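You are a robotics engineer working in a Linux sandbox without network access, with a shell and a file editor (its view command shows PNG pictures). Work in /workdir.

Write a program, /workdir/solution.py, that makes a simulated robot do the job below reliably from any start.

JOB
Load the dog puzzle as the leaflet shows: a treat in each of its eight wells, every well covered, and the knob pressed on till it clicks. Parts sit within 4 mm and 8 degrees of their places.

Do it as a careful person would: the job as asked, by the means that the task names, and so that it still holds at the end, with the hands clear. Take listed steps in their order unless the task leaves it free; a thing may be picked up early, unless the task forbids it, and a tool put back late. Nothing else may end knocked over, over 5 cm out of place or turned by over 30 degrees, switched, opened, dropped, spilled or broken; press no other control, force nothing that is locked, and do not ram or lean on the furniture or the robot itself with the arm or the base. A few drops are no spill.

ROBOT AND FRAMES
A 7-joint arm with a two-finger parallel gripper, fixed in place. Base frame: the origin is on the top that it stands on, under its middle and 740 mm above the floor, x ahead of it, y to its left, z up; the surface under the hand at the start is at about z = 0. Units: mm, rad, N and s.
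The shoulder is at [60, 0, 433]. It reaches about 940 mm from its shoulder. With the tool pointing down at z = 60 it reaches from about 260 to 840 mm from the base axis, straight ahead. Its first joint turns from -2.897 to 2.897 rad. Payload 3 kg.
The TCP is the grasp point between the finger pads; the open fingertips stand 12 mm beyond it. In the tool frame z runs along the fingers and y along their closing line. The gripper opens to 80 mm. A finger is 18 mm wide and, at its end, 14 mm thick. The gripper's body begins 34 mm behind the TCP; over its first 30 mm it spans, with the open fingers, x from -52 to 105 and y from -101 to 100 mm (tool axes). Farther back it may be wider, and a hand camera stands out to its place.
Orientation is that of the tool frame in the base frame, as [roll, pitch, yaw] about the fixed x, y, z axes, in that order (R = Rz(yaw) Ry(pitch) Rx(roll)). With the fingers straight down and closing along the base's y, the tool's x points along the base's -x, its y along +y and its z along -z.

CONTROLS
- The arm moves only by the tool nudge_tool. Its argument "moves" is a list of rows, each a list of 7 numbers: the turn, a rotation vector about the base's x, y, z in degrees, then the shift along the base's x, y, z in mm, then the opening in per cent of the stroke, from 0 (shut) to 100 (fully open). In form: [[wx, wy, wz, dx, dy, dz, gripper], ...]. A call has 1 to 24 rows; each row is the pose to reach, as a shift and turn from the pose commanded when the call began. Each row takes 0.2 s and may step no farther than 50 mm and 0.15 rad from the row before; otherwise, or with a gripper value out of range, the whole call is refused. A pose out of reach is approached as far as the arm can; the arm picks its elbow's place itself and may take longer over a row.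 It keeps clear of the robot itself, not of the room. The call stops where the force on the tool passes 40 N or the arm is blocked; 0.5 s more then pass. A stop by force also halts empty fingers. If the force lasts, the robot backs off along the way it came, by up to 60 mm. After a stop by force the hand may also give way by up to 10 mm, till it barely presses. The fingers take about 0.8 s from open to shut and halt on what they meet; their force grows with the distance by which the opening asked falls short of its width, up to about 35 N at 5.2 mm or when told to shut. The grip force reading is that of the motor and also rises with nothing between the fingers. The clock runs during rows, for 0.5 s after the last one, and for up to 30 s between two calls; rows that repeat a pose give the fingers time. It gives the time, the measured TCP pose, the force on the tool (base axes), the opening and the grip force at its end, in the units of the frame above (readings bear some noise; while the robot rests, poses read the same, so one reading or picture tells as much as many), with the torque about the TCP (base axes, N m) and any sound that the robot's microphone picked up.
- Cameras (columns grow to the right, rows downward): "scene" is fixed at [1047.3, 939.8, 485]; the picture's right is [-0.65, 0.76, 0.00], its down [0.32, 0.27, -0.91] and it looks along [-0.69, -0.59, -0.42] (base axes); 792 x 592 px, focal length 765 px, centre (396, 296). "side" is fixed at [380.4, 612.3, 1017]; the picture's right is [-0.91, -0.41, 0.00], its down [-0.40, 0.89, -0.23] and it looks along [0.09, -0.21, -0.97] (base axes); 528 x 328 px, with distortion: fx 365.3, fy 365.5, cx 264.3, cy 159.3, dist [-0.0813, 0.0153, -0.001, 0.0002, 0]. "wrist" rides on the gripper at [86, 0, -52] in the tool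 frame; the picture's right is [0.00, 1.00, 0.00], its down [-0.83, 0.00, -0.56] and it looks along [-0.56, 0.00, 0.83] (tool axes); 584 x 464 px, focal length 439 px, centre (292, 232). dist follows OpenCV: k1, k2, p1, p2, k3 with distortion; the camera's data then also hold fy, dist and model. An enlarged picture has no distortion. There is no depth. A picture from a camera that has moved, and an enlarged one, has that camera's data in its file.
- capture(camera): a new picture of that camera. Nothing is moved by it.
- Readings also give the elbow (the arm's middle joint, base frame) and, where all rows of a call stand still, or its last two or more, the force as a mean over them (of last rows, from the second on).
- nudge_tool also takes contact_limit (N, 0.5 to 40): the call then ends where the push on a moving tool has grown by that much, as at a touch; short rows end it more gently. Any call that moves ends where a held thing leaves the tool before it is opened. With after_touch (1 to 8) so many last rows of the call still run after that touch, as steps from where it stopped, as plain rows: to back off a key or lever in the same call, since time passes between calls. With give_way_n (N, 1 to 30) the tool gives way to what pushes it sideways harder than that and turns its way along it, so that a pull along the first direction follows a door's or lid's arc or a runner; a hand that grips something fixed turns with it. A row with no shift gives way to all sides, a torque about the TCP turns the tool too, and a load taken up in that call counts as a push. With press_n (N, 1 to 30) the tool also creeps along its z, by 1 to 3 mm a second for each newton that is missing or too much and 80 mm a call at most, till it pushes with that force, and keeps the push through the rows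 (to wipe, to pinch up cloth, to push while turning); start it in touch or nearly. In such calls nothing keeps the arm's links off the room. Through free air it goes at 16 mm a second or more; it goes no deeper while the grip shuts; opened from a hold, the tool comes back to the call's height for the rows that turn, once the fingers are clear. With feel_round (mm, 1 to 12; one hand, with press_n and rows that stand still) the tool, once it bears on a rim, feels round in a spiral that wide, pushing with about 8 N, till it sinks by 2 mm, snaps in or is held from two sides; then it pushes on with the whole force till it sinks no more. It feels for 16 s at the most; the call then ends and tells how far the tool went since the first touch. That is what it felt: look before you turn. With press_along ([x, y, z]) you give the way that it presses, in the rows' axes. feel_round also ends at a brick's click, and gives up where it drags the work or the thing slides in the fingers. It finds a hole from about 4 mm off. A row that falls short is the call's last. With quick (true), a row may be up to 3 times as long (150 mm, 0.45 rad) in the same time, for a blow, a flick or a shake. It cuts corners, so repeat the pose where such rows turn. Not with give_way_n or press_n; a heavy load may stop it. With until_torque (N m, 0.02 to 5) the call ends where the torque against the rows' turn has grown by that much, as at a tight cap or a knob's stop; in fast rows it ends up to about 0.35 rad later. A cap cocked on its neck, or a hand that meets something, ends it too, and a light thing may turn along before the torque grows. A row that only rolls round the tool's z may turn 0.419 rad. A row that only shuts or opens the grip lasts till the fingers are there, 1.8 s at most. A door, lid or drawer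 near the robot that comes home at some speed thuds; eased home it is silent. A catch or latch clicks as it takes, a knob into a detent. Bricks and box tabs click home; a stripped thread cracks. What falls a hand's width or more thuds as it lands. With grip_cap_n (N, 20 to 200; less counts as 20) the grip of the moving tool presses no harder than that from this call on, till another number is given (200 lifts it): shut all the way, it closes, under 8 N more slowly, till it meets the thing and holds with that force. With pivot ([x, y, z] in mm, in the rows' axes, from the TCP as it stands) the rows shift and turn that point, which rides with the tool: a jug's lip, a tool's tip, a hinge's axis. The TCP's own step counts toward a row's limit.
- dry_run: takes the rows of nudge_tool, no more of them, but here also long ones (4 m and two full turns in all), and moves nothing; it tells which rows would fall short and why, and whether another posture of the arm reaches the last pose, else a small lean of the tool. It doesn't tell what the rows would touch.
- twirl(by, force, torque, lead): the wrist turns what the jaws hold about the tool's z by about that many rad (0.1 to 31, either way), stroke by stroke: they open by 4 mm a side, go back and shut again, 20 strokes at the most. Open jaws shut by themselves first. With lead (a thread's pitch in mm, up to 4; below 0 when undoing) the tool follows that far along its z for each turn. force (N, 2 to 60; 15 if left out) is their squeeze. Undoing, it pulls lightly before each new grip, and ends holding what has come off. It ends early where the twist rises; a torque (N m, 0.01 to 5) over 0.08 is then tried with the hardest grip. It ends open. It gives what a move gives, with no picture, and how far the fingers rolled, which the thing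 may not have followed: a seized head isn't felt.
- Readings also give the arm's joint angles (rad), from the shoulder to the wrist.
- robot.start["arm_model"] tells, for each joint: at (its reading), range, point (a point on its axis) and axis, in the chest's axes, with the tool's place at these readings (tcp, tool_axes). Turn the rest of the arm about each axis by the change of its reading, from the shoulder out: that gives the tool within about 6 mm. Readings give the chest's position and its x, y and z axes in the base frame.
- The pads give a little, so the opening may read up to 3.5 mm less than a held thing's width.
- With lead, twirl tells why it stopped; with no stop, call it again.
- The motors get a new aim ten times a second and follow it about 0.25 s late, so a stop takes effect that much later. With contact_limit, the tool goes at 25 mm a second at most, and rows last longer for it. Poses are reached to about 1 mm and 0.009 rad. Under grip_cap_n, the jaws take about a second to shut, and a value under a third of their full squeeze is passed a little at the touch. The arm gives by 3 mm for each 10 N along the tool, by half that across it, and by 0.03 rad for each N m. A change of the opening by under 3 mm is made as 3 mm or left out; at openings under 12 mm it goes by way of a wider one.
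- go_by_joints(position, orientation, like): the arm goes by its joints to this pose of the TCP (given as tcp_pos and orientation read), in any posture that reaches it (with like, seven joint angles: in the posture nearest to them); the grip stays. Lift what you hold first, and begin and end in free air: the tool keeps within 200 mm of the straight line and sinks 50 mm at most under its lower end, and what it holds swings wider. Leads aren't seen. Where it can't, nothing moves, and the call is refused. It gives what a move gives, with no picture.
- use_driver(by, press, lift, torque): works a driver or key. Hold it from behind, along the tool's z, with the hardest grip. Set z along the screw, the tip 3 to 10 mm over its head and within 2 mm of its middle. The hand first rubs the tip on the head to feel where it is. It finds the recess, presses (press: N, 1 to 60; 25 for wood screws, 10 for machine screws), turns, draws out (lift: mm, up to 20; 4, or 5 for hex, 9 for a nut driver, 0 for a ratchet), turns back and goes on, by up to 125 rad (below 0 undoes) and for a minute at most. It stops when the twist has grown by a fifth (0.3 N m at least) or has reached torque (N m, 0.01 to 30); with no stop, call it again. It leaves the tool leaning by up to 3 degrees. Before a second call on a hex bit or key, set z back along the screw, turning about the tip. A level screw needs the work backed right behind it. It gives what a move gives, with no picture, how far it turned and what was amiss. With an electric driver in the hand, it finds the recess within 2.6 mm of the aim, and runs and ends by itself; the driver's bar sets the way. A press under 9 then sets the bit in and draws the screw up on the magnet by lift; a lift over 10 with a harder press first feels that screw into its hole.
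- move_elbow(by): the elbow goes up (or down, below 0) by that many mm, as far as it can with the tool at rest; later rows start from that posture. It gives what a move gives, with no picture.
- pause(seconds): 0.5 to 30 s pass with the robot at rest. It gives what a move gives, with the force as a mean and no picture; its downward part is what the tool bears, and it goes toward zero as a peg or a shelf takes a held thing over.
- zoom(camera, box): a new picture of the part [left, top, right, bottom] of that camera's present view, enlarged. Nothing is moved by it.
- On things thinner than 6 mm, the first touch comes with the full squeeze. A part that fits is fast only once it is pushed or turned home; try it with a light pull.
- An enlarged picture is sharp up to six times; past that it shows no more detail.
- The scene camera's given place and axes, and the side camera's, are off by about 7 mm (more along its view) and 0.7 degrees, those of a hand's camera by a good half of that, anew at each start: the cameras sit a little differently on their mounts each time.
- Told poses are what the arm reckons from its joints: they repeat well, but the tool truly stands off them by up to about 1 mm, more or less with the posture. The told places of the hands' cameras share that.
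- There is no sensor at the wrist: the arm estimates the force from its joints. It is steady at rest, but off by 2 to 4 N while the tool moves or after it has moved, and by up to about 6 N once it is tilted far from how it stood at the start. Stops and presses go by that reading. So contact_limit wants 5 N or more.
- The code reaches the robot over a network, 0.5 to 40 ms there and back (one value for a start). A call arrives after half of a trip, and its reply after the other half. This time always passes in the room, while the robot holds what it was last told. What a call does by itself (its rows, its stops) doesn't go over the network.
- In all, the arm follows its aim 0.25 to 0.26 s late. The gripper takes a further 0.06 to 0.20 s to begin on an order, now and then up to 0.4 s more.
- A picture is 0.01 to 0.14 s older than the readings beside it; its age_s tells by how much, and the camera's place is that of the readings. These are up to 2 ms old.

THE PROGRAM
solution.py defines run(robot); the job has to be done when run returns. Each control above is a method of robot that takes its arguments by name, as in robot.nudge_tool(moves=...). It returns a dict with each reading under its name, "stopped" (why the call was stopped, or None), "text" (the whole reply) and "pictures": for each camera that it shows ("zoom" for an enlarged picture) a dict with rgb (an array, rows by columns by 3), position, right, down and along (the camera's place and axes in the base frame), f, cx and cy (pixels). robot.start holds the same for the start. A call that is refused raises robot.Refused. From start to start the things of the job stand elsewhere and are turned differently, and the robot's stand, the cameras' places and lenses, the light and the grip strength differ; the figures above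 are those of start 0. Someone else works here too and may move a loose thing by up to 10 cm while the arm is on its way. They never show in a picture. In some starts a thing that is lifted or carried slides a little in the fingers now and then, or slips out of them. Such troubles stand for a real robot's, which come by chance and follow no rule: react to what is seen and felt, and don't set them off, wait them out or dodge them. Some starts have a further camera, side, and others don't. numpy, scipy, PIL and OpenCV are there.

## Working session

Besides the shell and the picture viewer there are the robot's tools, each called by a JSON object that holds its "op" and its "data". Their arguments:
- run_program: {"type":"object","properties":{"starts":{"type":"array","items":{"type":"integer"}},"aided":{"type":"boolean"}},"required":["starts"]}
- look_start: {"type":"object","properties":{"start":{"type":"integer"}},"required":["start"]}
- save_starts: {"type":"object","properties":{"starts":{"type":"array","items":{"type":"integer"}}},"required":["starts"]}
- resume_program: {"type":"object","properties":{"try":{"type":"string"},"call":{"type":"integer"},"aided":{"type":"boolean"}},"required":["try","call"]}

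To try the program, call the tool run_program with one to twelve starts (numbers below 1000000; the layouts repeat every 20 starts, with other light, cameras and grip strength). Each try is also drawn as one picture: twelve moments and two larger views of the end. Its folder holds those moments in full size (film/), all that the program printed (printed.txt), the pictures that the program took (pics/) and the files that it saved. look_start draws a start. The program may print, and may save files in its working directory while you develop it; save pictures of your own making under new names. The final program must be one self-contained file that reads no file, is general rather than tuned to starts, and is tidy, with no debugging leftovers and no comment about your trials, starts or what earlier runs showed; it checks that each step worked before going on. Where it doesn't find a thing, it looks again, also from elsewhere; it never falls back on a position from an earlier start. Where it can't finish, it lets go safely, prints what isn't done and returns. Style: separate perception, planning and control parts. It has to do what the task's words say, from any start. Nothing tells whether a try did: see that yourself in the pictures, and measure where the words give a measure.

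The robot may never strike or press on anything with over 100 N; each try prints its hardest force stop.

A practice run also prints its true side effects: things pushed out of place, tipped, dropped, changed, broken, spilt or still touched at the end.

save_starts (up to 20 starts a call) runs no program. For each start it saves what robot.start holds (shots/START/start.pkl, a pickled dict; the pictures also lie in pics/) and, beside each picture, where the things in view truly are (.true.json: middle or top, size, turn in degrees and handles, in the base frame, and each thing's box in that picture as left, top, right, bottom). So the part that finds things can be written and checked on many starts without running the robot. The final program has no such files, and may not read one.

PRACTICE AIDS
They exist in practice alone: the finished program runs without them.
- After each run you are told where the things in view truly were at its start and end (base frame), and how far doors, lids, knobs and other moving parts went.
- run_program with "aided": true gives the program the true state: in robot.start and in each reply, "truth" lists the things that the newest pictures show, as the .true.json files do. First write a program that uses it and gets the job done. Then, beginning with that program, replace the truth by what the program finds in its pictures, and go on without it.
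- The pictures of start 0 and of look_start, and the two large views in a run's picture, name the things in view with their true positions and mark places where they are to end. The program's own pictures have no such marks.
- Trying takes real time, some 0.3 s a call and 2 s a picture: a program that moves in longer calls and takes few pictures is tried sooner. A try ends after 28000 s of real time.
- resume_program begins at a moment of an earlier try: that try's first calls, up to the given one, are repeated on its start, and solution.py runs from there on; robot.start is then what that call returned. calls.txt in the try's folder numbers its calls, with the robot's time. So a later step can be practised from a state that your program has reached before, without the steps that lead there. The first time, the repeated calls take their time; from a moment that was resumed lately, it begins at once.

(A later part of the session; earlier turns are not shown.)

```bash
cd /workdir && wc -l dev/src/*.py && cat dev/build.py && cat dev/src/a_geometry.py dev/src/b_models.py
```

```text
  137 dev/src/a_geometry.py
  181 dev/src/b_models.py
  618 dev/src/c_perception.py
  324 dev/src/d_planning.py
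  111 dev/src/e_control.py
  343 dev/src/f_task.py
   38 dev/src/z_dev.py
 1752 total
import sys
src=''.join(open(f'/workdir/dev/src/{n}.py').read() for n in ('a_geometry','b_models','c_perception','d_planning','e_control','f_task'))
if 'final' in sys.argv: src=''.join(l for l in src.splitlines(True) if not l.rstrip().endswith('#dev'))
else: src+=open('/workdir/dev/src/z_dev.py').read()
compile(src,'solution.py','exec'); open('/workdir/solution.py','w').write(src); print(src.count('\n'),'lines')
"""Loads the dog treat puzzle in the leaflet's order.

Treats go into the eight wells, then come the two sliders, the stop block, the three cups, the
bone and the knob. Everything is found with the wrist camera by fitting shape models to edges.
Lengths are in mm, and poses are 4 x 4 matrices in the robot's base frame.
"""
import copy
import functools
import itertools
from dataclasses import dataclass, field, replace

import cv2
import numpy as np
from scipy import ndimage
from scipy.spatial.transform import Rotation

# ======================================================================================
# Geometry
# ======================================================================================

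IDENTITY = np.eye(4)
UP = np.array([0.0, 0.0, 1.0])


def pose(rotation=IDENTITY[:3, :3], position=(0, 0, 0)):
    result = np.eye(4)
    result[:3, :3], result[:3, 3] = rotation, position
    return result


def shift(x=0.0, y=0.0, z=0.0):
    return pose(position=(x, y, z))


def turn(axis, degrees):
    first, second = {"x": (1, 2), "y": (2, 0), "z": (0, 1)}[axis]
    result = np.eye(4)
    result[first, first] = result[second, second] = np.cos(np.radians(degrees))
    result[second, first] = np.sin(np.radians(degrees))
    result[first, second] = -result[second, first]
    return result


def twist(vector):
    """The pose of a six-vector: a shift, then a rotation vector."""
    return pose(Rotation.from_rotvec(vector[3:]).as_matrix(), vector[:3])


def inverse(frame):
    return np.linalg.inv(frame)


def apply(frame, points):
    return np.asarray(points, float) @ frame[:3, :3].T + frame[:3, 3]


def unit(vectors):
    return vectors / np.maximum(np.linalg.norm(vectors, axis=-1, keepdims=True), 1e-9)


def rotation_between(first, second):
    return Rotation.from_matrix(second[:3, :3] @ first[:3, :3].T).as_rotvec()


def between(first, second, share):
    rotation = Rotation.from_rotvec(share * rotation_between(first, second)).as_matrix()
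    return pose(rotation @ first[:3, :3], first[:3, 3] + share * (second - first)[:3, 3])


def distance(first, second):
    return float(np.linalg.norm(first[:3, 3] - second[:3, 3]))


def tilt(frame):
    """Degrees between a frame's z axis and the vertical."""
    return float(np.degrees(np.arccos(np.clip(frame[2, 2], -1, 1))))


def heading(frame):
    return float(np.degrees(np.arctan2(frame[1, 0], frame[0, 0])))


def corners(x, y, z):
    return np.array(list(itertools.product(x, y, z)), float)


def circle(radius, count, x=0.0, y=0.0):
    angle = np.linspace(0, 2 * np.pi, count, endpoint=False)
    return np.column_stack([x + radius * np.cos(angle), y + radius * np.sin(angle)])


def lathe(profile, count=28):
    """The vertices of a round body with this (radius, height) profile."""
    return np.vstack([np.column_stack([circle(r, count), np.full(count, z)]) for r, z in profile])


def peg(radius, bottom, top, fillet):
    return lathe([(radius, bottom), (radius, top - fillet),
                  (radius - 0.3 * fillet, top - 0.3 * fillet), (radius - fillet, top)])


def slab(half_x, half_y, bottom, top, radius, chamfer=0.6):
    """The vertices of a box with round corners and broken edges."""
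    post = lathe([(radius - chamfer, bottom), (radius, bottom + chamfer),
                  (radius, top - chamfer), (radius - chamfer, top)], 12)
    x, y = half_x - radius, half_y - radius
    return np.vstack([post + place for place in corners((-x, x), (-y, y), (0,))])


def prism(polygon, bottom, top):
    return np.array([(x, y, z) for x, y in polygon for z in (bottom, top)], float)


def rim(polygon, step):
    """Rows of point and direction along a closed polygon in the plane z = 0."""
    polygon = np.column_stack([polygon, np.zeros(len(polygon))])
    rows = []
    for start, end in zip(polygon, np.roll(polygon, -1, axis=0)):
        count = max(1, round(np.linalg.norm(end - start) / step))
        for share in (np.arange(count) + 0.5) / count:
            rows.append([*(start + share * (end - start)), *unit(end - start)])
    return np.array(rows)


def rectangle(half_x, half_y):
    return np.array([(-1, -1), (1, -1), (1, 1), (-1, 1)]) * (half_x, half_y)


def ramp(values, zero, one):
    """A soft threshold that goes from 0 at one value to 1 at the other."""
    return np.clip((values - zero) / (one - zero), 0, 1)


def disc(radius):
    return cv2.getStructuringElement(cv2.MORPH_ELLIPSE, (2 * radius + 1, 2 * radius + 1))


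# ======================================================================================
# Models of the puzzle and of the robot
# ======================================================================================

@dataclass(frozen=True)
class Colour:
    """Ranges of hue (degrees), saturation and brightness, the mat's brightness being about 1."""
    hue: tuple = (-180, 180)
    saturation: tuple = (-1, 2)
    brightness: tuple = (0, 9)
    chroma: tuple = (-1, 9)     # saturation times brightness


@dataclass(frozen=True)
class Grip:
    """A place for the fingers on a part's z axis."""
    headings: tuple             # closing directions in degrees; none if the place is round
    width: float
    floor: float                # the fingertips stay above this height of the part
    spare: float = 3.0          # how much higher it can still be held
    play: float = 0.0           # how far off the axis it can be held
    cost: float = 0.0


@dataclass(eq=False)
class Shape:
    """A kind of thing. Its frame has z up and, for a loose part, lies in the underside."""
    name: str
    solids: list                # convex pieces, as vertices
    colour: Colour
    symmetry: float = 0.0       # the least turn about z that changes nothing; 0 if it is round
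    likeness: float = 0.0       # the least turn about z that keeps its footprint nearly the same
    count: int = 1
    grips: tuple = ()
    entry: float = 0.0          # the height over its place at which it is just free of the puzzle
    sunk: float = 0.0           # how much of its height the puzzle hides when it is in place
    rims: np.ndarray = None     # edges to fit in place of the silhouette

    def __post_init__(self):
        self.vertices = np.vstack(self.solids)
        self.height = self.vertices[:, 2].max()
        self.radius = np.linalg.norm(self.vertices[:, :2], axis=1).max()
        self.middle = np.array([0.0, 0.0, (self.height + self.vertices[:, 2].min()) / 2])

    def seated(self):
        """What shows of the part when it is in its place."""
        return replace(self, solids=[np.maximum(solid, (-np.inf, -np.inf, self.sunk))
                                     for solid in self.solids if solid[:, 2].max() > self.sunk])


@dataclass(eq=False)
class Thing:
    shape: Shape
    frame: np.ndarray
    score: float = 0.0          # the share of its edges that the pictures bear out

    @property
    def middle(self):
        return apply(self.frame, self.shape.middle)

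    @property
    def solids(self):
        return [apply(self.frame, solid) for solid in self.shape.solids]


MAT_TOP = 8.0
MAT_COLOUR = Colour((232, 290), (0.1, 0.4), (0.25, 9))
MAT_BALANCE = np.array([0.96, 0.91, 1.13])

# The puzzle's frame lies in its top face, with x to the right and y up as the leaflet draws it.
PUZZLE_THICKNESS = 26.0
PUZZLE_TOP = MAT_TOP + PUZZLE_THICKNESS
WELL_RADIUS, WELL_DEPTH = 14.0, 20.0
TRACK_Y, TRACK_HEIGHT, SLIDE = -60.0, 9.5, 53.2
RING_HEIGHT = 6.5
BONE_WELLS = [(-101.0, 40.0), (-27.0, 40.0)]
CUP_WELLS = [(36.0, 66.0), (97.0, 66.0), (66.5, 8.0)]
TRACK_WELLS = [(-52.8, TRACK_Y), (0.0, TRACK_Y), (52.8, TRACK_Y)]
WELLS = BONE_WELLS + TRACK_WELLS + CUP_WELLS
POST, POST_SHOULDER, POST_TOP = (-64.0, 40.0), 15.0, 26.0

PUZZLE = Shape(
    "puzzle",
    [prism(rectangle(132, 100), -PUZZLE_THICKNESS, 0),
     prism(rectangle(84.5, 29.5) + (0, TRACK_Y), 0, TRACK_HEIGHT),
     prism(circle(6.5, 12, *POST), 0, POST_TOP)]
    + [prism(circle(28, 24, *well), 0, RING_HEIGHT) for well in CUP_WELLS],
    Colour((165, 197), (0.2, 2)), symmetry=360, likeness=180,
    rims=np.vstack([rim(rectangle(131.8, 99.8), 4)]
                   + [rim(circle(WELL_RADIUS, 32, *well), 3) for well in WELLS]))

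TREAT = Shape(
    "treat", [lathe([(6.9, 0), (8.3, 1.4), (8.3, 14.6), (6.9, 16)])],
    Colour((-12, 25), (0.14, 2), (0.04, 9), (-1, 0.58)), count=8, grips=(Grip((), 16.6, 5.5),))

SLIDER = Shape(
    "slider", [slab(25, 23, 0, 4.4, 2.8), slab(25, 17.2, 3, 11, 1.2), slab(7, 11, 9, 27, 2.5)],
    Colour((14, 37), (0.3, 2), (0.2, 9)), symmetry=180, likeness=90, count=2,
    grips=(Grip((0, 180), 14, 13, 6, play=6), Grip((90, 270), 22, 13, 6, play=3, cost=1)),
    entry=TRACK_HEIGHT, sunk=7.0)

BLOCK = Shape(
    "stop block", [slab(25.8, 22.8, 0, 16, 2.8), peg(9, 14, 32, 2.7)],
    Colour((-14, 10), (0.26, 2), (0.15, 9)), symmetry=180, likeness=90,
    grips=(Grip((), 18, 18, 5),), entry=11.0, sunk=8.5)

CUP = Shape(
    "cup", [lathe([(23.6, 0), (23.6, 14), (22.5, 18), (20.4, 23), (17.7, 26), (12, 29)]),
            peg(10.5, 25, 44, 2.9)],
    Colour((37, 64), (0.4, 2), (0.15, 9)), count=3, grips=(Grip((), 21, 30.5, 5),),
    entry=RING_HEIGHT, sunk=4.5)

BONE_LOBE = np.array([(56.5, 0), (60, 5.2), (61.3, 11.2), (60, 17.2), (56.4, 22.4), (51.2, 25.8),
                      (45, 26.9), (39, 25.4), (33, 21), (22, 15), (22, -2), (50, -2)])
BONE = Shape(
    "bone", [prism(rectangle(26, 15), 0, 14)]
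    + [prism(BONE_LOBE * mirror, 0, 14) for mirror in rectangle(1, 1)],
    Colour(saturation=(-1, 0.115), brightness=(0.45, 9)), symmetry=180, likeness=180,
    grips=(Grip((90, 270), 30, 3, 4, play=8),), entry=POST_TOP)

KNOB = Shape(
    "knob", [np.vstack([lathe([(11.1, 0)]), peg(11.8, 0.7, 17.2, 2.7)])],
    Colour((208, 238), (0.33, 2), (0.12, 9)), grips=(Grip((), 23.6, 3.5, 5),),
    entry=POST_TOP - POST_SHOULDER)

PARTS = (CUP, BLOCK, SLIDER, BONE, KNOB, TREAT)


@dataclass(eq=False)
class Place:
    """Where a part belongs in the puzzle's frame. It is lowered short of there by its slide."""
    name: str
    shape: Shape
    position: tuple
    slide: float = 0.0

    def frame(self, puzzle):
        return puzzle.frame @ shift(*self.position)


PLACES = ([Place(f"treat {number}", TREAT, (*well, -WELL_DEPTH))
           for number, well in enumerate(WELLS, 1)]
          + [Place("left slider", SLIDER, (-SLIDE, TRACK_Y, 0), -SLIDE),
             Place("right slider", SLIDER, (SLIDE, TRACK_Y, 0), SLIDE),
             Place("stop block", BLOCK, (0, TRACK_Y, 0))]
          + [Place(f"cup {number}", CUP, (*well, 0)) for number, well in enumerate(CUP_WELLS, 1)]
          + [Place("bone", BONE, (*POST, 0)), Place("knob", KNOB, (*POST, POST_SHOULDER))])

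SHOULDER = np.array([60.0, 0.0, 433.0])
WRIST_OFFSET, WRIST_TO_TCP, WRIST_RADIUS = 88.0, 207.0, 65.0
LEAST_STRETCH, MOST_STRETCH = 212.0, 718.0  # from the shoulder to the wrist
LEAST_ROLL, MOST_ROLL = -105.0, 195.0
STAND = [corners((-210, 146), (-135, 213), (0, 100)), prism(circle(85, 16, 60, 0), 0, 520),
         prism(circle(45, 16, -165, 165), 0, 1000)]
CAMERA_MOUNT = pose(np.column_stack([(0, 1, 0), (-0.8273, 0, -0.5618), (-0.5618, 0, 0.8273)]),
                    (86.4, 0, -52))
FULL_OPENING = 80.0
TIP_LENGTH, TIP_HALF_WIDTH, TIP_THICKNESS, PAD_MIDDLE = 12.0, 9.0, 14.0, 3.0
HAND_BODY = [((-22, 22), (-101, 101), (-60, -34)), ((-32, 32), (-104, 104), (-110, -60)),
             ((-52, -28), (-17, 17), (-84, -47)), ((80, 98), (-14, 14), (-75, -45)),
             ((30, 110), (-14, 14), (-100, -62)), ((-48, 48), (-88, 55), (-150, -110)),
             ((-55, 55), (-55, 55), (-260, -150))]


def finger_boxes(opening):
    """The x, y and z ranges of the fingers' pieces in the tool frame."""
    pieces = [(5.5, (0, TIP_THICKNESS), (9, TIP_LENGTH)),
              (TIP_HALF_WIDTH, (0, TIP_THICKNESS), (-6, 9.3)),
              (10.5, (5, 19), (-15, -6)), (10.5, (10, 26), (-34, -15))]
    return [((-half, half), tuple(side * (opening / 2 + y) for y in across), along)
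            for side in (-1, 1) for half, across, along in pieces]


def finger_marks(opening):
    """Edges of the finger pads that the wrist camera sees: their backs and their ends."""
    rims = [(TIP_HALF_WIDTH, side * (opening / 2 + y), z, 0, along_y, 1 - along_y)
            for side in (-1, 1) for share in np.linspace(0, 1, 6)
            for y, z, along_y in ((9.15, 9 * share - 3, 0), (1.5 + 6 * share, 9.05, 1))]
    return Shape("fingers", [np.zeros((1, 3))], Colour(), rims=np.array(rims))
```

```bash
cd /workdir && cat dev/src/c_perception.py | head -420
```

```text
# ======================================================================================
# Perception
# ======================================================================================

PUZZLE_SEEN, PART_SEEN = 0.55, 0.5  # the least scores at which a fit is believed


@dataclass
class Camera:
    """What all pictures of one camera share: how it sits on its mount, and its colour cast."""
    correction: np.ndarray = field(default_factory=IDENTITY.copy)
    gains: np.ndarray = field(default_factory=lambda: np.full(3, 1 / 160))


class View:
    """A picture with its camera's pose and the tool's. Solids that block it are masked."""

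    def __init__(self, picture, camera, tool=IDENTITY, opening=0.0):
        axes = np.column_stack([picture["right"], picture["down"], picture["along"]])
        self.told = pose(Rotation.from_matrix(axes).as_matrix(), picture["position"])
        self.camera, self.tool, self.opening = camera, tool, opening
        self.focal = picture["f"]
        self.centre = np.array([picture["cx"], picture["cy"]]) - 0.5
        self.smooth = cv2.GaussianBlur(picture["rgb"].astype(np.float32), (0, 0), 0.8)
        self.matches = {}
        self.blockers, self.free = [], self.mask(())

    def mask(self, blockers):
        """1 where the picture shows the scene, 0 at its border and on these solids."""
        blocked = np.ones(self.smooth.shape[:2], np.uint8)
        blocked[1:-1, 1:-1] = 0
        for solid in blockers:
            outline = cv2.convexHull(self.project(solid).round().astype(np.int32))
            cv2.fillConvexPoly(blocked, outline, 1)
        return 1 - cv2.dilate(blocked, disc(3)).astype(np.float32)

    def from_tool(self):
        """The same picture in the tool's frame."""
        view = copy.copy(self)
        view.told, view.tool = inverse(self.tool) @ self.told, IDENTITY
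        return view

    def behind(self, blockers):
        """The same picture with other solids masked."""
        view = copy.copy(self)
        view.blockers, view.free = list(blockers), self.mask(blockers)
        return view

    @property
    def fingers(self):
        return [apply(self.tool, corners(*box)) for box in finger_boxes(self.opening)]

    @property
    def frame(self):
        return self.told @ self.camera.correction

    def local(self, points):
        frame = self.frame
        return (points - frame[:3, 3]) @ frame[:3, :3]

    def project(self, points):
        local = self.local(points)
        return local[..., :2] / np.maximum(local[..., 2:], 1.0) * self.focal + self.centre

    def rays(self, pixels):
        flat = (pixels - self.centre) / self.focal
        return np.column_stack([flat, np.ones(len(flat))]) @ self.frame[:3, :3].T

    def on_level(self, pixels, height):
        """Where the rays through these pixels meet a level plane."""
        eye, rays = self.frame[:3, 3], self.rays(pixels)
        return eye + rays * (height - eye[2]) / np.minimum(rays[:, 2:], -1e-3)

    def match(self, colour):
        """How well each pixel has this colour, from 0 to 1."""
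        key = colour, tuple(self.camera.gains)
        if key not in self.matches:
            balanced = (self.smooth * self.camera.gains).astype(np.float32)
            balanced = np.where(self.smooth > 248, balanced.max(axis=2, keepdims=True), balanced)
            hue, saturation, brightness = cv2.split(cv2.cvtColor(balanced, cv2.COLOR_RGB2HSV))
            middle, half = np.mean(colour.hue), np.ptp(colour.hue) / 2
            result = ramp(abs((hue - middle + 180) % 360 - 180), half + 4, half - 4)
            for values, (low, high) in ((saturation, colour.saturation),
                                        (brightness, colour.brightness),
                                        (saturation * brightness, colour.chroma)):
                result = result * ramp(values, low - 0.03, low + 0.03)
                result = result * ramp(values, high + 0.03, high - 0.03)
            self.matches[key] = result.astype(np.float32)
        return self.matches[key]


def sample(image, pixels):
    """An image's values at a table of pixels, and zero outside it."""
    return cv2.remap(image, pixels.astype(np.float32), None, cv2.INTER_LINEAR)


def balance_colours(camera, views):
    """Sets a camera's gains so that the mat shows its known colour."""
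    for colour in (Colour((222, 315), (0.08, 0.4), (0.3, 9)), MAT_COLOUR):
        pixels = np.vstack([view.smooth[view.match(colour) > 0.9] for view in views])
        pixels = pixels[pixels.max(axis=1) < 250]
        if len(pixels) > 1000:
            level = pixels.mean(axis=1, keepdims=True)
            camera.gains = MAT_BALANCE / np.median(pixels / level, axis=0) / np.median(level)


class Relief:
    """A height map of the table, in cells of 1 mm."""
    SIZE = 1300

    def __init__(self, centre, heights=None):
        self.centre = np.round(centre[:2])
        self.origin = self.centre - self.SIZE // 2
        self.heights = np.zeros((self.SIZE,) * 2, np.float32) if heights is None else heights

    def cells(self, points):
        return np.clip(np.rint(points[..., :2] - self.origin).astype(np.int32), 0, self.SIZE - 1)

    def at(self, points):
        cells = self.cells(points)
        return self.heights[cells[..., 1], cells[..., 0]]

    def adding(self, solids):
        heights = self.heights.copy()
        for solid in solids:
            outline = cv2.convexHull(self.cells(solid))
            x, y, width, depth = cv2.boundingRect(outline)
            patch = cv2.fillConvexPoly(np.zeros((depth, width), np.float32), outline - (x, y),
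                                       float(solid[:, 2].max()))
            window = heights[y:y + depth, x:x + width]
            np.maximum(window, patch, out=window)
        return Relief(self.centre, heights)

    def depth(self, points):
        """How far the deepest of these points lies under the surface."""
        return float((self.at(points) - points[..., 2]).max())

    def joined(self, other):
        return Relief(self.centre, np.maximum(self.heights, other.heights))

    def widened(self, margin):
        return Relief(self.centre, cv2.dilate(self.heights, disc(margin)))

    def hides(self, points, eye):
        walk = points[:, None] + unit(eye - points)[:, None] * np.arange(5, 70, 3)[:, None]
        return (self.at(walk) > walk[..., 2] + 1.5).any(axis=1)

    def grid(self, centre, half, cell):
        """The surface's points in a square about a centre."""
        steps = np.arange(-half, half + 1, cell, dtype=float)
        flat = np.stack(np.meshgrid(centre[0] + steps, centre[1] + steps), axis=-1)
        return np.dstack([flat, self.at(flat)])


def side_normals(directions):
    return unit(np.column_stack([directions[:, 1], -directions[:, 0]]))


def model_edges(thing, view):
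    """Points of a thing that should show as edges, with their outward normals in the picture."""
    if thing.shape.rims is not None:
        points = apply(thing.frame, thing.shape.rims[:, :3])
        ahead = apply(thing.frame, thing.shape.rims[:, :3] + thing.shape.rims[:, 3:])
        return points, side_normals(view.project(ahead) - view.project(points))
    hulls = []
    for solid in thing.solids:
        pixels = view.project(solid)
        loop = cv2.convexHull(pixels.astype(np.float32), returnPoints=False)[:, 0]
        loop = np.append(loop, loop[0])
        hulls.append((solid[loop], pixels[loop], side_normals(np.diff(pixels[loop], axis=0))))
    points, normals = [], []
    for hull in hulls:
        vertices, pixels, sides = hull
        run = np.append(0, np.cumsum(np.linalg.norm(np.diff(pixels, axis=0), axis=1)))
        count = int(np.clip(run[-1] / 3, 16, 120))
        place = np.interp((np.arange(count) + 0.5) / count * run[-1], run, np.arange(len(run)))
        side = np.minimum(place.astype(int), len(sides) - 1)
        along = vertices[side] + (place - side)[:, None] * np.diff(vertices, axis=0)[side]
        beyond = view.project(along) + 0.7 * sides[side]
        outer = np.ones(count, bool)
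        for _, other, other_sides in (each for each in hulls if each is not hull):
            outer &= (beyond @ other_sides.T > (other[:-1] * other_sides).sum(axis=1)).any(axis=1)
        points.append(along[outer])
        normals.append(sides[side][outer])
    return np.vstack(points), np.vstack(normals)


@dataclass
class Edges:
    """Model edges in one view, and how far off the picture shows them."""
    points: np.ndarray
    normals: np.ndarray
    offsets: np.ndarray         # pixels, along the normals
    strengths: np.ndarray       # from 0 to 1
    scale: np.ndarray           # pixels per mm


def measure_edges(thing, view, reach, relief):
    """Looks across each visible model edge, as far as reach, for the edge in the picture."""
    if view.local(thing.middle)[2] < 30 and thing.shape.rims is None:
        return None
    points, normals = model_edges(thing, view)
    pixels, depth = view.project(points), view.local(points)[:, 2]
    seen = (depth > 30) & (sample(view.free, pixels[None])[0] > 0.99)
    if relief is not None:
        seen &= ~relief.hides(points, view.frame[:3, 3])
    if seen.sum() < 6:
        return None
    points, normals, pixels = points[seen], normals[seen], pixels[seen]
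    scale = view.focal / depth[seen]
    span = np.clip(reach * scale, 2.5, 60)[:, None]
    steps = np.arange(-np.ceil(span.max()) - 3, np.ceil(span.max()) + 4)
    lines = pixels[:, None] + steps[:, None] * normals[:, None]
    colours = sample(view.smooth, lines)
    contrast = np.linalg.norm(colours[:, 4:-2] - colours[:, 2:-4], axis=2)
    contrast /= colours.mean(axis=(1, 2))[:, None] + 30
    strength = ramp(contrast, 0.02, 0.1) * (sample(view.free, lines)[:, 3:-3] > 0.99)
    if thing.shape.rims is None:
        inside = sample(view.match(thing.shape.colour), lines)
        inner = np.maximum(inside[:, :-6], inside[:, 1:-5])
        strength *= 0.1 + 0.9 * ramp(inner - inside[:, 6:], 0.0, 0.6)
    steps = steps[3:-3]
    merit = strength * np.sqrt(contrast) * np.maximum(1 - 0.5 * (steps / span) ** 2, 0)
    merit[:, 1:-1] *= (contrast[:, 1:-1] >= contrast[:, :-2]) & (contrast[:, 1:-1] >= contrast[:, 2:])
    rows, best = np.arange(len(points)), 1 + merit[:, 1:-1].argmax(axis=1)
    before, peak, after = (contrast[rows, best + k] for k in (-1, 0, 1))
    between = np.clip((after - before) / np.maximum(4 * peak - 2 * (before + after), 1e-6), -1, 1)
    found = strength[rows, best] * (merit[rows, best] > 0)
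    return Edges(points, normals, steps[best] + between, found, scale)


def agreement(thing, views, relief=None):
    """The share of a thing's visible edges that the pictures show where the model has them."""
    found = [measure_edges(thing, view, 1.0, relief) for view in views]
    marks = [edges.strengths * np.exp(-0.5 * (edges.offsets ** 2 / (1 + (0.45 * edges.scale) ** 2)))
             for edges in found if edges]
    return float(np.concatenate(marks).sum() / (sum(map(len, marks)) + 5)) if marks else 0.0


def edge_equations(thing, view, reach, relief=None):
    """Weighted equations that tie edge offsets to a twist of the thing and one of the camera."""
    edges = measure_edges(thing, view, reach, relief)
    if edges is None:
        return np.zeros((0, 13))
    local = view.local(edges.points)
    inward = -(edges.normals * local[:, :2]).sum(axis=1) / local[:, 2]
    own = np.column_stack([edges.normals, inward]) * edges.scale[:, None]
    world = own @ view.frame[:3, :3].T
    noise = 0.5 ** 2 + (0.2 * edges.scale) ** 2
    tolerance = noise + (0.3 * reach * edges.scale) ** 2
    weights = edges.strengths / noise / (1 + edges.offsets ** 2 / tolerance)
    weights *= min(1.0, 15 / len(weights))  # neighbouring edge points err alike
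    return np.column_stack([world, np.cross(edges.points - thing.middle, world),
                            -own, -np.cross(local, own), edges.offsets]) * np.sqrt(weights)[:, None]


def solve_step(equations, slack, so_far):
    """The least-squares step, held back so that the steps so far stay within the slack."""
    rows, offsets = equations[:, :len(slack)], equations[:, -1]
    return np.linalg.solve(rows.T @ rows + np.diag(slack ** -2.0),
                           rows.T @ offsets - so_far / slack ** 2)


def in_radians(slack):
    return np.array([*slack[:3], *np.radians(slack[3:])])


def moved(thing, step):
    about = shift(*thing.middle)
    return Thing(thing.shape, about @ twist(step) @ inverse(about) @ thing.frame)


def fit(thing, views, slack, reach=6.0, relief=None):
    """Moves a thing until its edges lie on those of the pictures.

    slack tells how far it may be off: along x, y and z (mm) and about these axes (degrees).
    """
    total = np.zeros(6)
    for span in np.append(np.geomspace(reach, 1.0, 6), 1.0):
        equations = np.vstack([edge_equations(thing, view, span, relief) for view in views])
        step = solve_step(equations, in_radians(slack), total)
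        thing, total = moved(thing, step), total + step
    thing.score = agreement(thing, views, relief)
    return thing


def calibrate(camera, puzzle, views):
    """Finds how the wrist camera truly sits, from views of the puzzle and of the fingers."""
    slack = np.append(in_radians((10, 10, 0.1, 0.5, 0.5, 5)), in_radians((4, 4, 7, 0.6, 0.6, 0.6)))
    total = np.zeros(12)
    puzzle = Thing(PUZZLE, shift(*puzzle.frame[:2, 3], PUZZLE_TOP) @ turn("z", heading(puzzle.frame)))
    fingers = [(Thing(finger_marks(view.opening), view.tool), view.behind(())) for view in views]
    for with_fingers, reach in ((False, 14), (False, 5), (True, 3.5), (True, 2)):
        for span in np.geomspace(reach, 1.0, 6):
            equations = [edge_equations(puzzle, view, span + with_fingers) for view in views]
            if with_fingers:
                equations += [edge_equations(marks, view, span) * (np.arange(13) >= 6) * 3
                              for marks, view in fingers]
            step = solve_step(np.vstack(equations), slack, total)
            puzzle, total = moved(puzzle, step[:6]), total + step
            camera.correction = camera.correction @ twist(step[6:])
    puzzle.score = agreement(puzzle, views)
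    return puzzle


def aligned(view, puzzle):
    """The view with the arm's small errors of pose taken out, so that the puzzle shows true."""
    seen = fit(puzzle, [view], (1.5, 1.5, 0.7, 0.15, 0.15, 0.15), 4)
    view = copy.copy(view)
    view.told = puzzle.frame @ inverse(seen.frame) @ view.told
    return view


def colour_map(views, colour, points):
    """How well the views agree that a table of points has this colour."""
    total, count = np.zeros(points.shape[:2], np.float32), 0.3
    for view in views:
        pixels = view.project(points)
        free = sample(view.free, pixels)
        total, count = total + free * sample(view.match(colour), pixels), count + free
    return total / count


def find_mat(views, centre, half):
    """The mat as a flat box, with x along its longer side, or None."""
    cell = 3
    points = Relief(centre).grid(centre, half, cell) + MAT_TOP * UP
    mask = (colour_map(views, MAT_COLOUR, points) > 0.5).astype(np.uint8)
    mask = cv2.morphologyEx(mask, cv2.MORPH_OPEN, disc(2))
    labels, count = ndimage.label(cv2.dilate(mask, disc(8)))
    sizes = np.bincount(labels[mask > 0], minlength=count + 1)
    if sizes.max() * cell ** 2 < 150 ** 2:
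        return None
    flat = points[(labels == sizes.argmax()) & (mask > 0)][:, :2].astype(np.float32)
    middle, size, angle = cv2.minAreaRect(flat)
    shape = Shape("mat", [prism(rectangle(max(size) / 2, min(size) / 2), 0, MAT_TOP)], MAT_COLOUR)
    return Thing(shape, shift(*middle) @ turn("z", angle + 90 * (size[1] > size[0])))


def footprint_filter(shape, yaw, cell):
    """A kernel that rewards colour inside a shape's footprint and penalises it just outside."""
    half = int(shape.radius / cell) + 7
    inside = np.zeros((2 * half + 1,) * 2, np.uint8)
    for solid in Thing(shape, turn("z", yaw)).solids:
        cells = np.rint(solid[:, :2] / cell + half).astype(np.int32)
        cv2.fillConvexPoly(inside, cv2.convexHull(cells), 1)
    around = cv2.dilate(inside, disc(6)) - cv2.dilate(inside, disc(2))
    return (inside / inside.sum() - around / around.sum()).astype(np.float32)


def colour_spots(shape, views, ground, centre, half):
    """Yields point and yaw wherever the colours look like this shape, best first."""
    cell = 2
    points = ground.grid(centre, half, cell)
    level = PUZZLE_THICKNESS if shape is PUZZLE else 0.4 * shape.height
    colours = colour_map(views, shape.colour, points + level * UP)
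    yaws = np.arange(0, max(shape.likeness, 1), min(30, 600 / shape.radius))
    votes = np.array([cv2.filter2D(colours, -1, footprint_filter(shape, yaw, cell)) for yaw in yaws])
    best = votes.max(axis=0)
    peaks = np.argwhere((best == ndimage.maximum_filter(best, int(shape.radius / cell) + 5))
                        & (best > 0.15))
    for row, column in sorted(peaks, key=lambda peak: -best[tuple(peak)])[:shape.count + 6]:
        yield points[row, column], yaws[votes[:, row, column].argmax()]


def resting(shape, attitude, point):
    """A part in this attitude, with its middle over a point and its lowest point at its height."""
    frame = attitude @ shift(*-shape.middle)
    return Thing(shape, shift(*(point - apply(frame, shape.vertices)[:, 2].min() * UP)) @ frame)


def attitudes(shape, yaw):
    """The ways in which a thing that looks turned by yaw is likely to lie."""
    if shape.symmetry:
        return [turn("z", yaw + extra) for extra in np.arange(0, shape.symmetry, shape.likeness)]
    lying = [turn("z", angle) @ turn("y", 90) for angle in range(0, 180, 45)]
    return [IDENTITY] + (lying if shape is TREAT else [])


def best_fit(guesses, views, reach, relief):
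    fits = [fit(guess, views, (8, 8, 5, 6, 6, 12), reach, relief) for guess in guesses]
    return max(fits, key=lambda thing: thing.score - 0.0003 * tilt(thing.frame))


def settled(part):
    """The part with the measuring noise taken out of a small tilt, and right side up if alike."""
    frame = part.frame
    if part.shape in (TREAT, BONE) and tilt(frame) > 90:
        frame = frame @ shift(z=part.shape.height) @ turn("x", 180)
    if tilt(frame) < (8 if part.shape.radius < 15 else 2):
        frame = shift(*part.middle) @ turn("z", heading(frame)) @ shift(*-part.shape.middle)
    return Thing(part.shape, frame, part.score)


def overlap(first, second):
    """Whether two things would take up the same room."""
    inside = apply(inverse(second.frame), first.middle) - second.shape.middle
    return bool((abs(inside) < np.ptp(second.shape.vertices, axis=0) / 2 + (2, 2, 12)).all())


def find_parts(shape, views, ground, centre, half, known=()):
    """Parts of this shape near a centre that aren't among the known things, best first."""
    found = []
    for point, yaw in colour_spots(shape, views, ground, centre, half):
        guesses = [resting(shape, attitude, point) for attitude in attitudes(shape, yaw)]
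        if not any(overlap(guesses[0], other) for other in known):
            found.append(best_fit(guesses, views, 7, ground))
    parts = []
    for thing in sorted(found, key=lambda thing: -thing.score):
        if not any(overlap(thing, other) for other in [*known, *parts]):
            parts.append(thing)
    return parts


def stereo_points(left, right):
    """Points on textured surfaces, from two views that lie side by side."""
    base = right.frame[:3, 3] - left.frame[:3, 3]
    down = unit(np.cross(left.frame[:3, 2], base))
    axes = np.column_stack([unit(base), down, np.cross(unit(base), down)])
    height, width = left.free.shape
```

```bash
cd /workdir && sed -n 420,620p dev/src/c_perception.py
```

```text
    height, width = left.free.shape
    margin = 128
    pixels = np.stack(np.meshgrid(np.arange(-margin, width), np.arange(height)), axis=-1)
    rays = np.dstack([(pixels - left.centre) / left.focal, np.ones(pixels.shape[:2])]) @ axes.T
    maps = [view.project(view.frame[:3, 3] + 1000 * rays) for view in (left, right)]
    images = [sample(view.smooth, at).astype(np.uint8) for view, at in zip((left, right), maps)]
    matcher = cv2.StereoSGBM_create(0, margin, 5, P1=600, P2=4800, disp12MaxDiff=1,
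                                    uniquenessRatio=15, speckleWindowSize=150, speckleRange=1)
    disparity = matcher.compute(*images) / 16
    grey = images[0].mean(axis=2, dtype=np.float32)
    across, upright = (cv2.blur(abs(cv2.Sobel(grey, -1, *order, scale=1 / 8)), (5, 5))
                       for order in ((1, 0), (0, 1)))
    partner = sample(sample(right.free, maps[1]),
                     pixels + np.dstack([margin - disparity, 0 * disparity]))
    good = (disparity > 10) & (across > np.maximum(1.5, 0.6 * upright))
    good &= sample(left.free, maps[0]) * partner > 0.99
    depth = left.focal * np.linalg.norm(base) / disparity[good]
    return left.frame[:3, 3] + rays[good] * depth[:, None]


def find_clutter(pairs, known):
    """A relief of the large things that stand on the table besides those in the known relief."""
    cell = 5
    points = np.vstack([stereo_points(*pair) for pair in pairs])
    points = points[(points[:, 2] > 14) & (points[:, 2] > known.widened(10).at(points) + 14)]
    index = (known.cells(points) // cell)[:, ::-1].T
    heights, counts = np.zeros((2, Relief.SIZE // cell, Relief.SIZE // cell), np.float32)
    np.maximum.at(heights, tuple(index), points[:, 2])
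    np.add.at(counts, tuple(index), 1)
    heights = cv2.morphologyEx(heights * (counts >= 4), cv2.MORPH_CLOSE, disc(2))
    labels, count = ndimage.label(cv2.morphologyEx(heights, cv2.MORPH_OPEN, disc(1)) > 0)
    large = np.zeros(heights.shape, np.uint8)
    for label in np.flatnonzero(np.bincount(labels.ravel()) * cell ** 2 > 50 ** 2)[1:]:
        cv2.fillConvexPoly(large, cv2.convexHull(np.argwhere(labels == label)[:, ::-1]), 1)
    nearest = ndimage.distance_transform_edt(heights == 0, return_distances=False,
                                             return_indices=True)
    large = cv2.morphologyEx(large, cv2.MORPH_OPEN, disc(4))
    heights = cv2.medianBlur(heights[tuple(nearest)], 3) * large
    return Relief(known.centre, np.kron(heights, np.ones((cell, cell), np.float32)))


def holds_treat(views, well):
    """Whether a treat shows down in the well whose mouth has this frame, and none beside it."""
    def share(radii, height):
        points = apply(well, lathe([(radius, height) for radius in radii], 24))[None]
        return colour_map(views, TREAT.colour, points).mean()

    note("well", round(share((2, 5, 7, 9), -4), 2), round(share((19, 22), 0), 2)) if len(views) < 3 else None  #dev
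    return share((2, 5, 7, 9), -4) > 0.2 and share((19, 22), 0) < 0.06


def in_track(part, puzzle):
    """Whether a part is a slider that sits down between the rails."""
    local = shift(y=-TRACK_Y) @ inverse(puzzle.frame) @ part.frame
    return bool(part.shape.name == SLIDER.name and tilt(local) < 4
                and (abs(local[:3, 3]) < (SLIDE + 3, 3, 2.5)).all())


def refit_held(held, view):
    """The part in the fingers as a picture shows it, in the tool's frame."""
    views = [view.from_tool()]
    spin = 3 if held.shape is BLOCK else 1
    best = fit(held, views, (1.5, 0.3, 1, 0.5, 2.5, spin), 3)
    if best.score < 0.7:
        pivot = shift(z=PAD_MIDDLE)
        slid = [shift(z=down) @ pivot @ turn("y", angle) @ inverse(pivot) @ held.frame
                for down in (0, 5) for angle in (0, -15, 15)]
        fits = [fit(Thing(held.shape, frame), views, (4, 0.4, 4, 1, 8, 2 * spin), 5) for frame in slid]
        best = max([best, *fits], key=lambda thing: thing.score + 0.1 * (thing is best))
    note("held", best, held)  #dev
    return best


class Scene:
    """All that is known about the table. Until it is surveyed, all of it counts as tall clutter."""

    def __init__(self, mat):
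        self.mat = mat
        self.puzzle = None
        self.clutter = Relief(mat.middle)
        self.clutter.heights += 250
        self.loose = []
        self.filled = set()

    def placed(self):
        return [Thing(place.shape, place.frame(self.puzzle)) for place in PLACES
                if place in self.filled and place.shape is not TREAT]

    def ground(self):
        """The surfaces that parts can lie on."""
        top = self.puzzle.solids[:1] if self.puzzle else []
        return Relief(self.mat.middle).adding(self.mat.solids + top)

    def relief(self, without=None):
        """Everything but the clutter and one loose part."""
        things = [self.mat, *([self.puzzle, *self.placed()] if self.puzzle else []), *self.loose]
        return Relief(self.mat.middle).adding(
            STAND + [solid for thing in things if thing is not without for solid in thing.solids])

    def spare_parts(self, shape):
        return [part for part in self.loose if part.shape.name == shape.name]

    def wanted(self, shape):
        """How many parts of this shape have yet to be put in."""
        return sum(place.shape is shape and place not in self.filled for place in PLACES)

    def fitted_puzzle(self, guess, views, slack, reach):
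        covers = [solid for place in self.filled if place.shape is not TREAT
                  for solid in Thing(place.shape, place.frame(guess)).solids]
        covers += [solid for part in self.loose for solid in part.solids] + guess.solids[2:3]
        return fit(guess, [view.behind(view.blockers + covers) for view in views], slack, reach)

    def follow_puzzle(self, views):
        """Follows the puzzle where it has been nudged; False if the views don't show it there."""
        seen = self.fitted_puzzle(self.puzzle, views, (2, 2, 0.4, 0.1, 0.1, 0.7), 5)
        note("puzzle", seen, self.puzzle)  #dev
        if seen.score > PUZZLE_SEEN:
            self.puzzle = seen
        return seen.score > PUZZLE_SEEN

    def locate_puzzle(self, views, least=PUZZLE_SEEN):
        """Searches the views for the puzzle; False if they don't show it."""
        bare = Relief(self.mat.middle).adding(self.mat.solids)
        spots = itertools.islice(colour_spots(PUZZLE, views, bare, self.mat.middle, 400), 2)
        guesses = [Thing(PUZZLE, shift(*point[:2], PUZZLE_TOP) @ attitude)
                   for point, yaw in spots for attitude in attitudes(PUZZLE, yaw)]
        if self.filled:
            guesses = [guess for guess in [self.puzzle, *guesses]
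                       if guess.frame[:3, 0] @ self.puzzle.frame[:3, 0] > 0]
        fits = [self.fitted_puzzle(guess, views, (10, 10, 0.5, 0.3, 0.3, 5), 14) for guess in guesses]
        best = max(fits, key=lambda thing: thing.score, default=None)
        note("located", best, self.puzzle)  #dev
        if best is None or best.score < least:
            return False
        self.puzzle = best
        return True

    def seated_part(self, place, views):
        """The part at its place or on its slide toward it, as the views show it, or None."""
        goal, shape = place.frame(self.puzzle), place.shape.seated()
        others = [thing for thing in self.placed() if distance(thing.frame, goal) > 1]
        relief = Relief(self.mat.middle).adding([s for thing in others for s in thing.solids])
        shares = np.linspace(0, 1, 6) if place.slide else [0]
        fits = [fit(Thing(shape, goal @ shift(x=-share * place.slide)), views, (3, 3, 1.5, 2, 2, 4),
                    6, relief) for share in shares]
        best = max(fits, key=lambda thing: thing.score)
        note("seated " + place.name, best, Thing(shape, goal)) if best.score > 0.3 or len(views) < 3 else None  #dev
        return best if best.score > PART_SEEN else None

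    def is_filled(self, place, views):
        if place.shape is TREAT:
            return holds_treat(views, place.frame(self.puzzle) @ shift(z=WELL_DEPTH))
        part = self.seated_part(place, views)
        if part is None:
            return False
        error = inverse(place.frame(self.puzzle)) @ part.frame
        turned = abs(heading(error)) if place.shape.symmetry else 0
        return bool(np.linalg.norm(error[:2, 3]) < (1.8 if place.slide else 3.2)
                    and abs(error[2, 3]) < 2.5 and tilt(error) < 5 and turned < 6)

    def check_places(self, views):
        """Tells anew which places are filled. A treat that is down in its well stays there."""
        self.filled = {place for place in PLACES
                       if place.shape is TREAT and place in self.filled
                       or self.is_filled(place, views)}

    def find_loose(self, views):
        """Finds the parts that have yet to be put in."""
        halfway = [self.seated_part(place, views) for place in PLACES
                   if place.slide and place not in self.filled]
        self.loose = [part for part in halfway if part and in_track(part, self.puzzle)][:1]
        sunken = [Thing(TREAT, place.frame(self.puzzle)) for place in self.filled
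                  if place.shape is TREAT]
        for shape in PARTS:
            lacking = self.wanted(shape) - len(self.spare_parts(shape))
            if lacking > 0:
                found = find_parts(shape, views, self.ground(), self.mat.middle, 500,
                                   self.placed() + sunken + self.loose)
                note("found " + shape.name, *[f"{p.middle.round()} t{tilt(p.frame):.0f} {p.score:.2f};" for p in found[:lacking + 1]])  #dev
                self.loose += [settled(part) for part in found[:lacking] if part.score > PART_SEEN]

    def refit_loose(self, part, views):
        """The part as close views show it, or None if it isn't there any more."""
        relief = self.relief(without=part)
        guesses = [part]
        if part.shape.likeness == 90 and not in_track(part, self.puzzle):
            guesses.append(Thing(part.shape, part.frame @ turn("z", 90)))
        if part.shape is TREAT:
            foot = part.middle - TREAT.radius * UP
            guesses += [resting(TREAT, attitude, foot) for attitude in attitudes(TREAT, 0)]
        fits = [fit(guess, views, (4, 4, 1.5, 5, 5, 10), 6, relief) for guess in guesses]
        best = max(fits, key=lambda thing: thing.score + 0.06 * (thing is fits[0]))
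        note("part", best, part, [round(f.score, 2) for f in fits])  #dev
        if best.score < PART_SEEN:
            return None
        self.loose[self.loose.index(part)] = best = settled(best)
        return best
```

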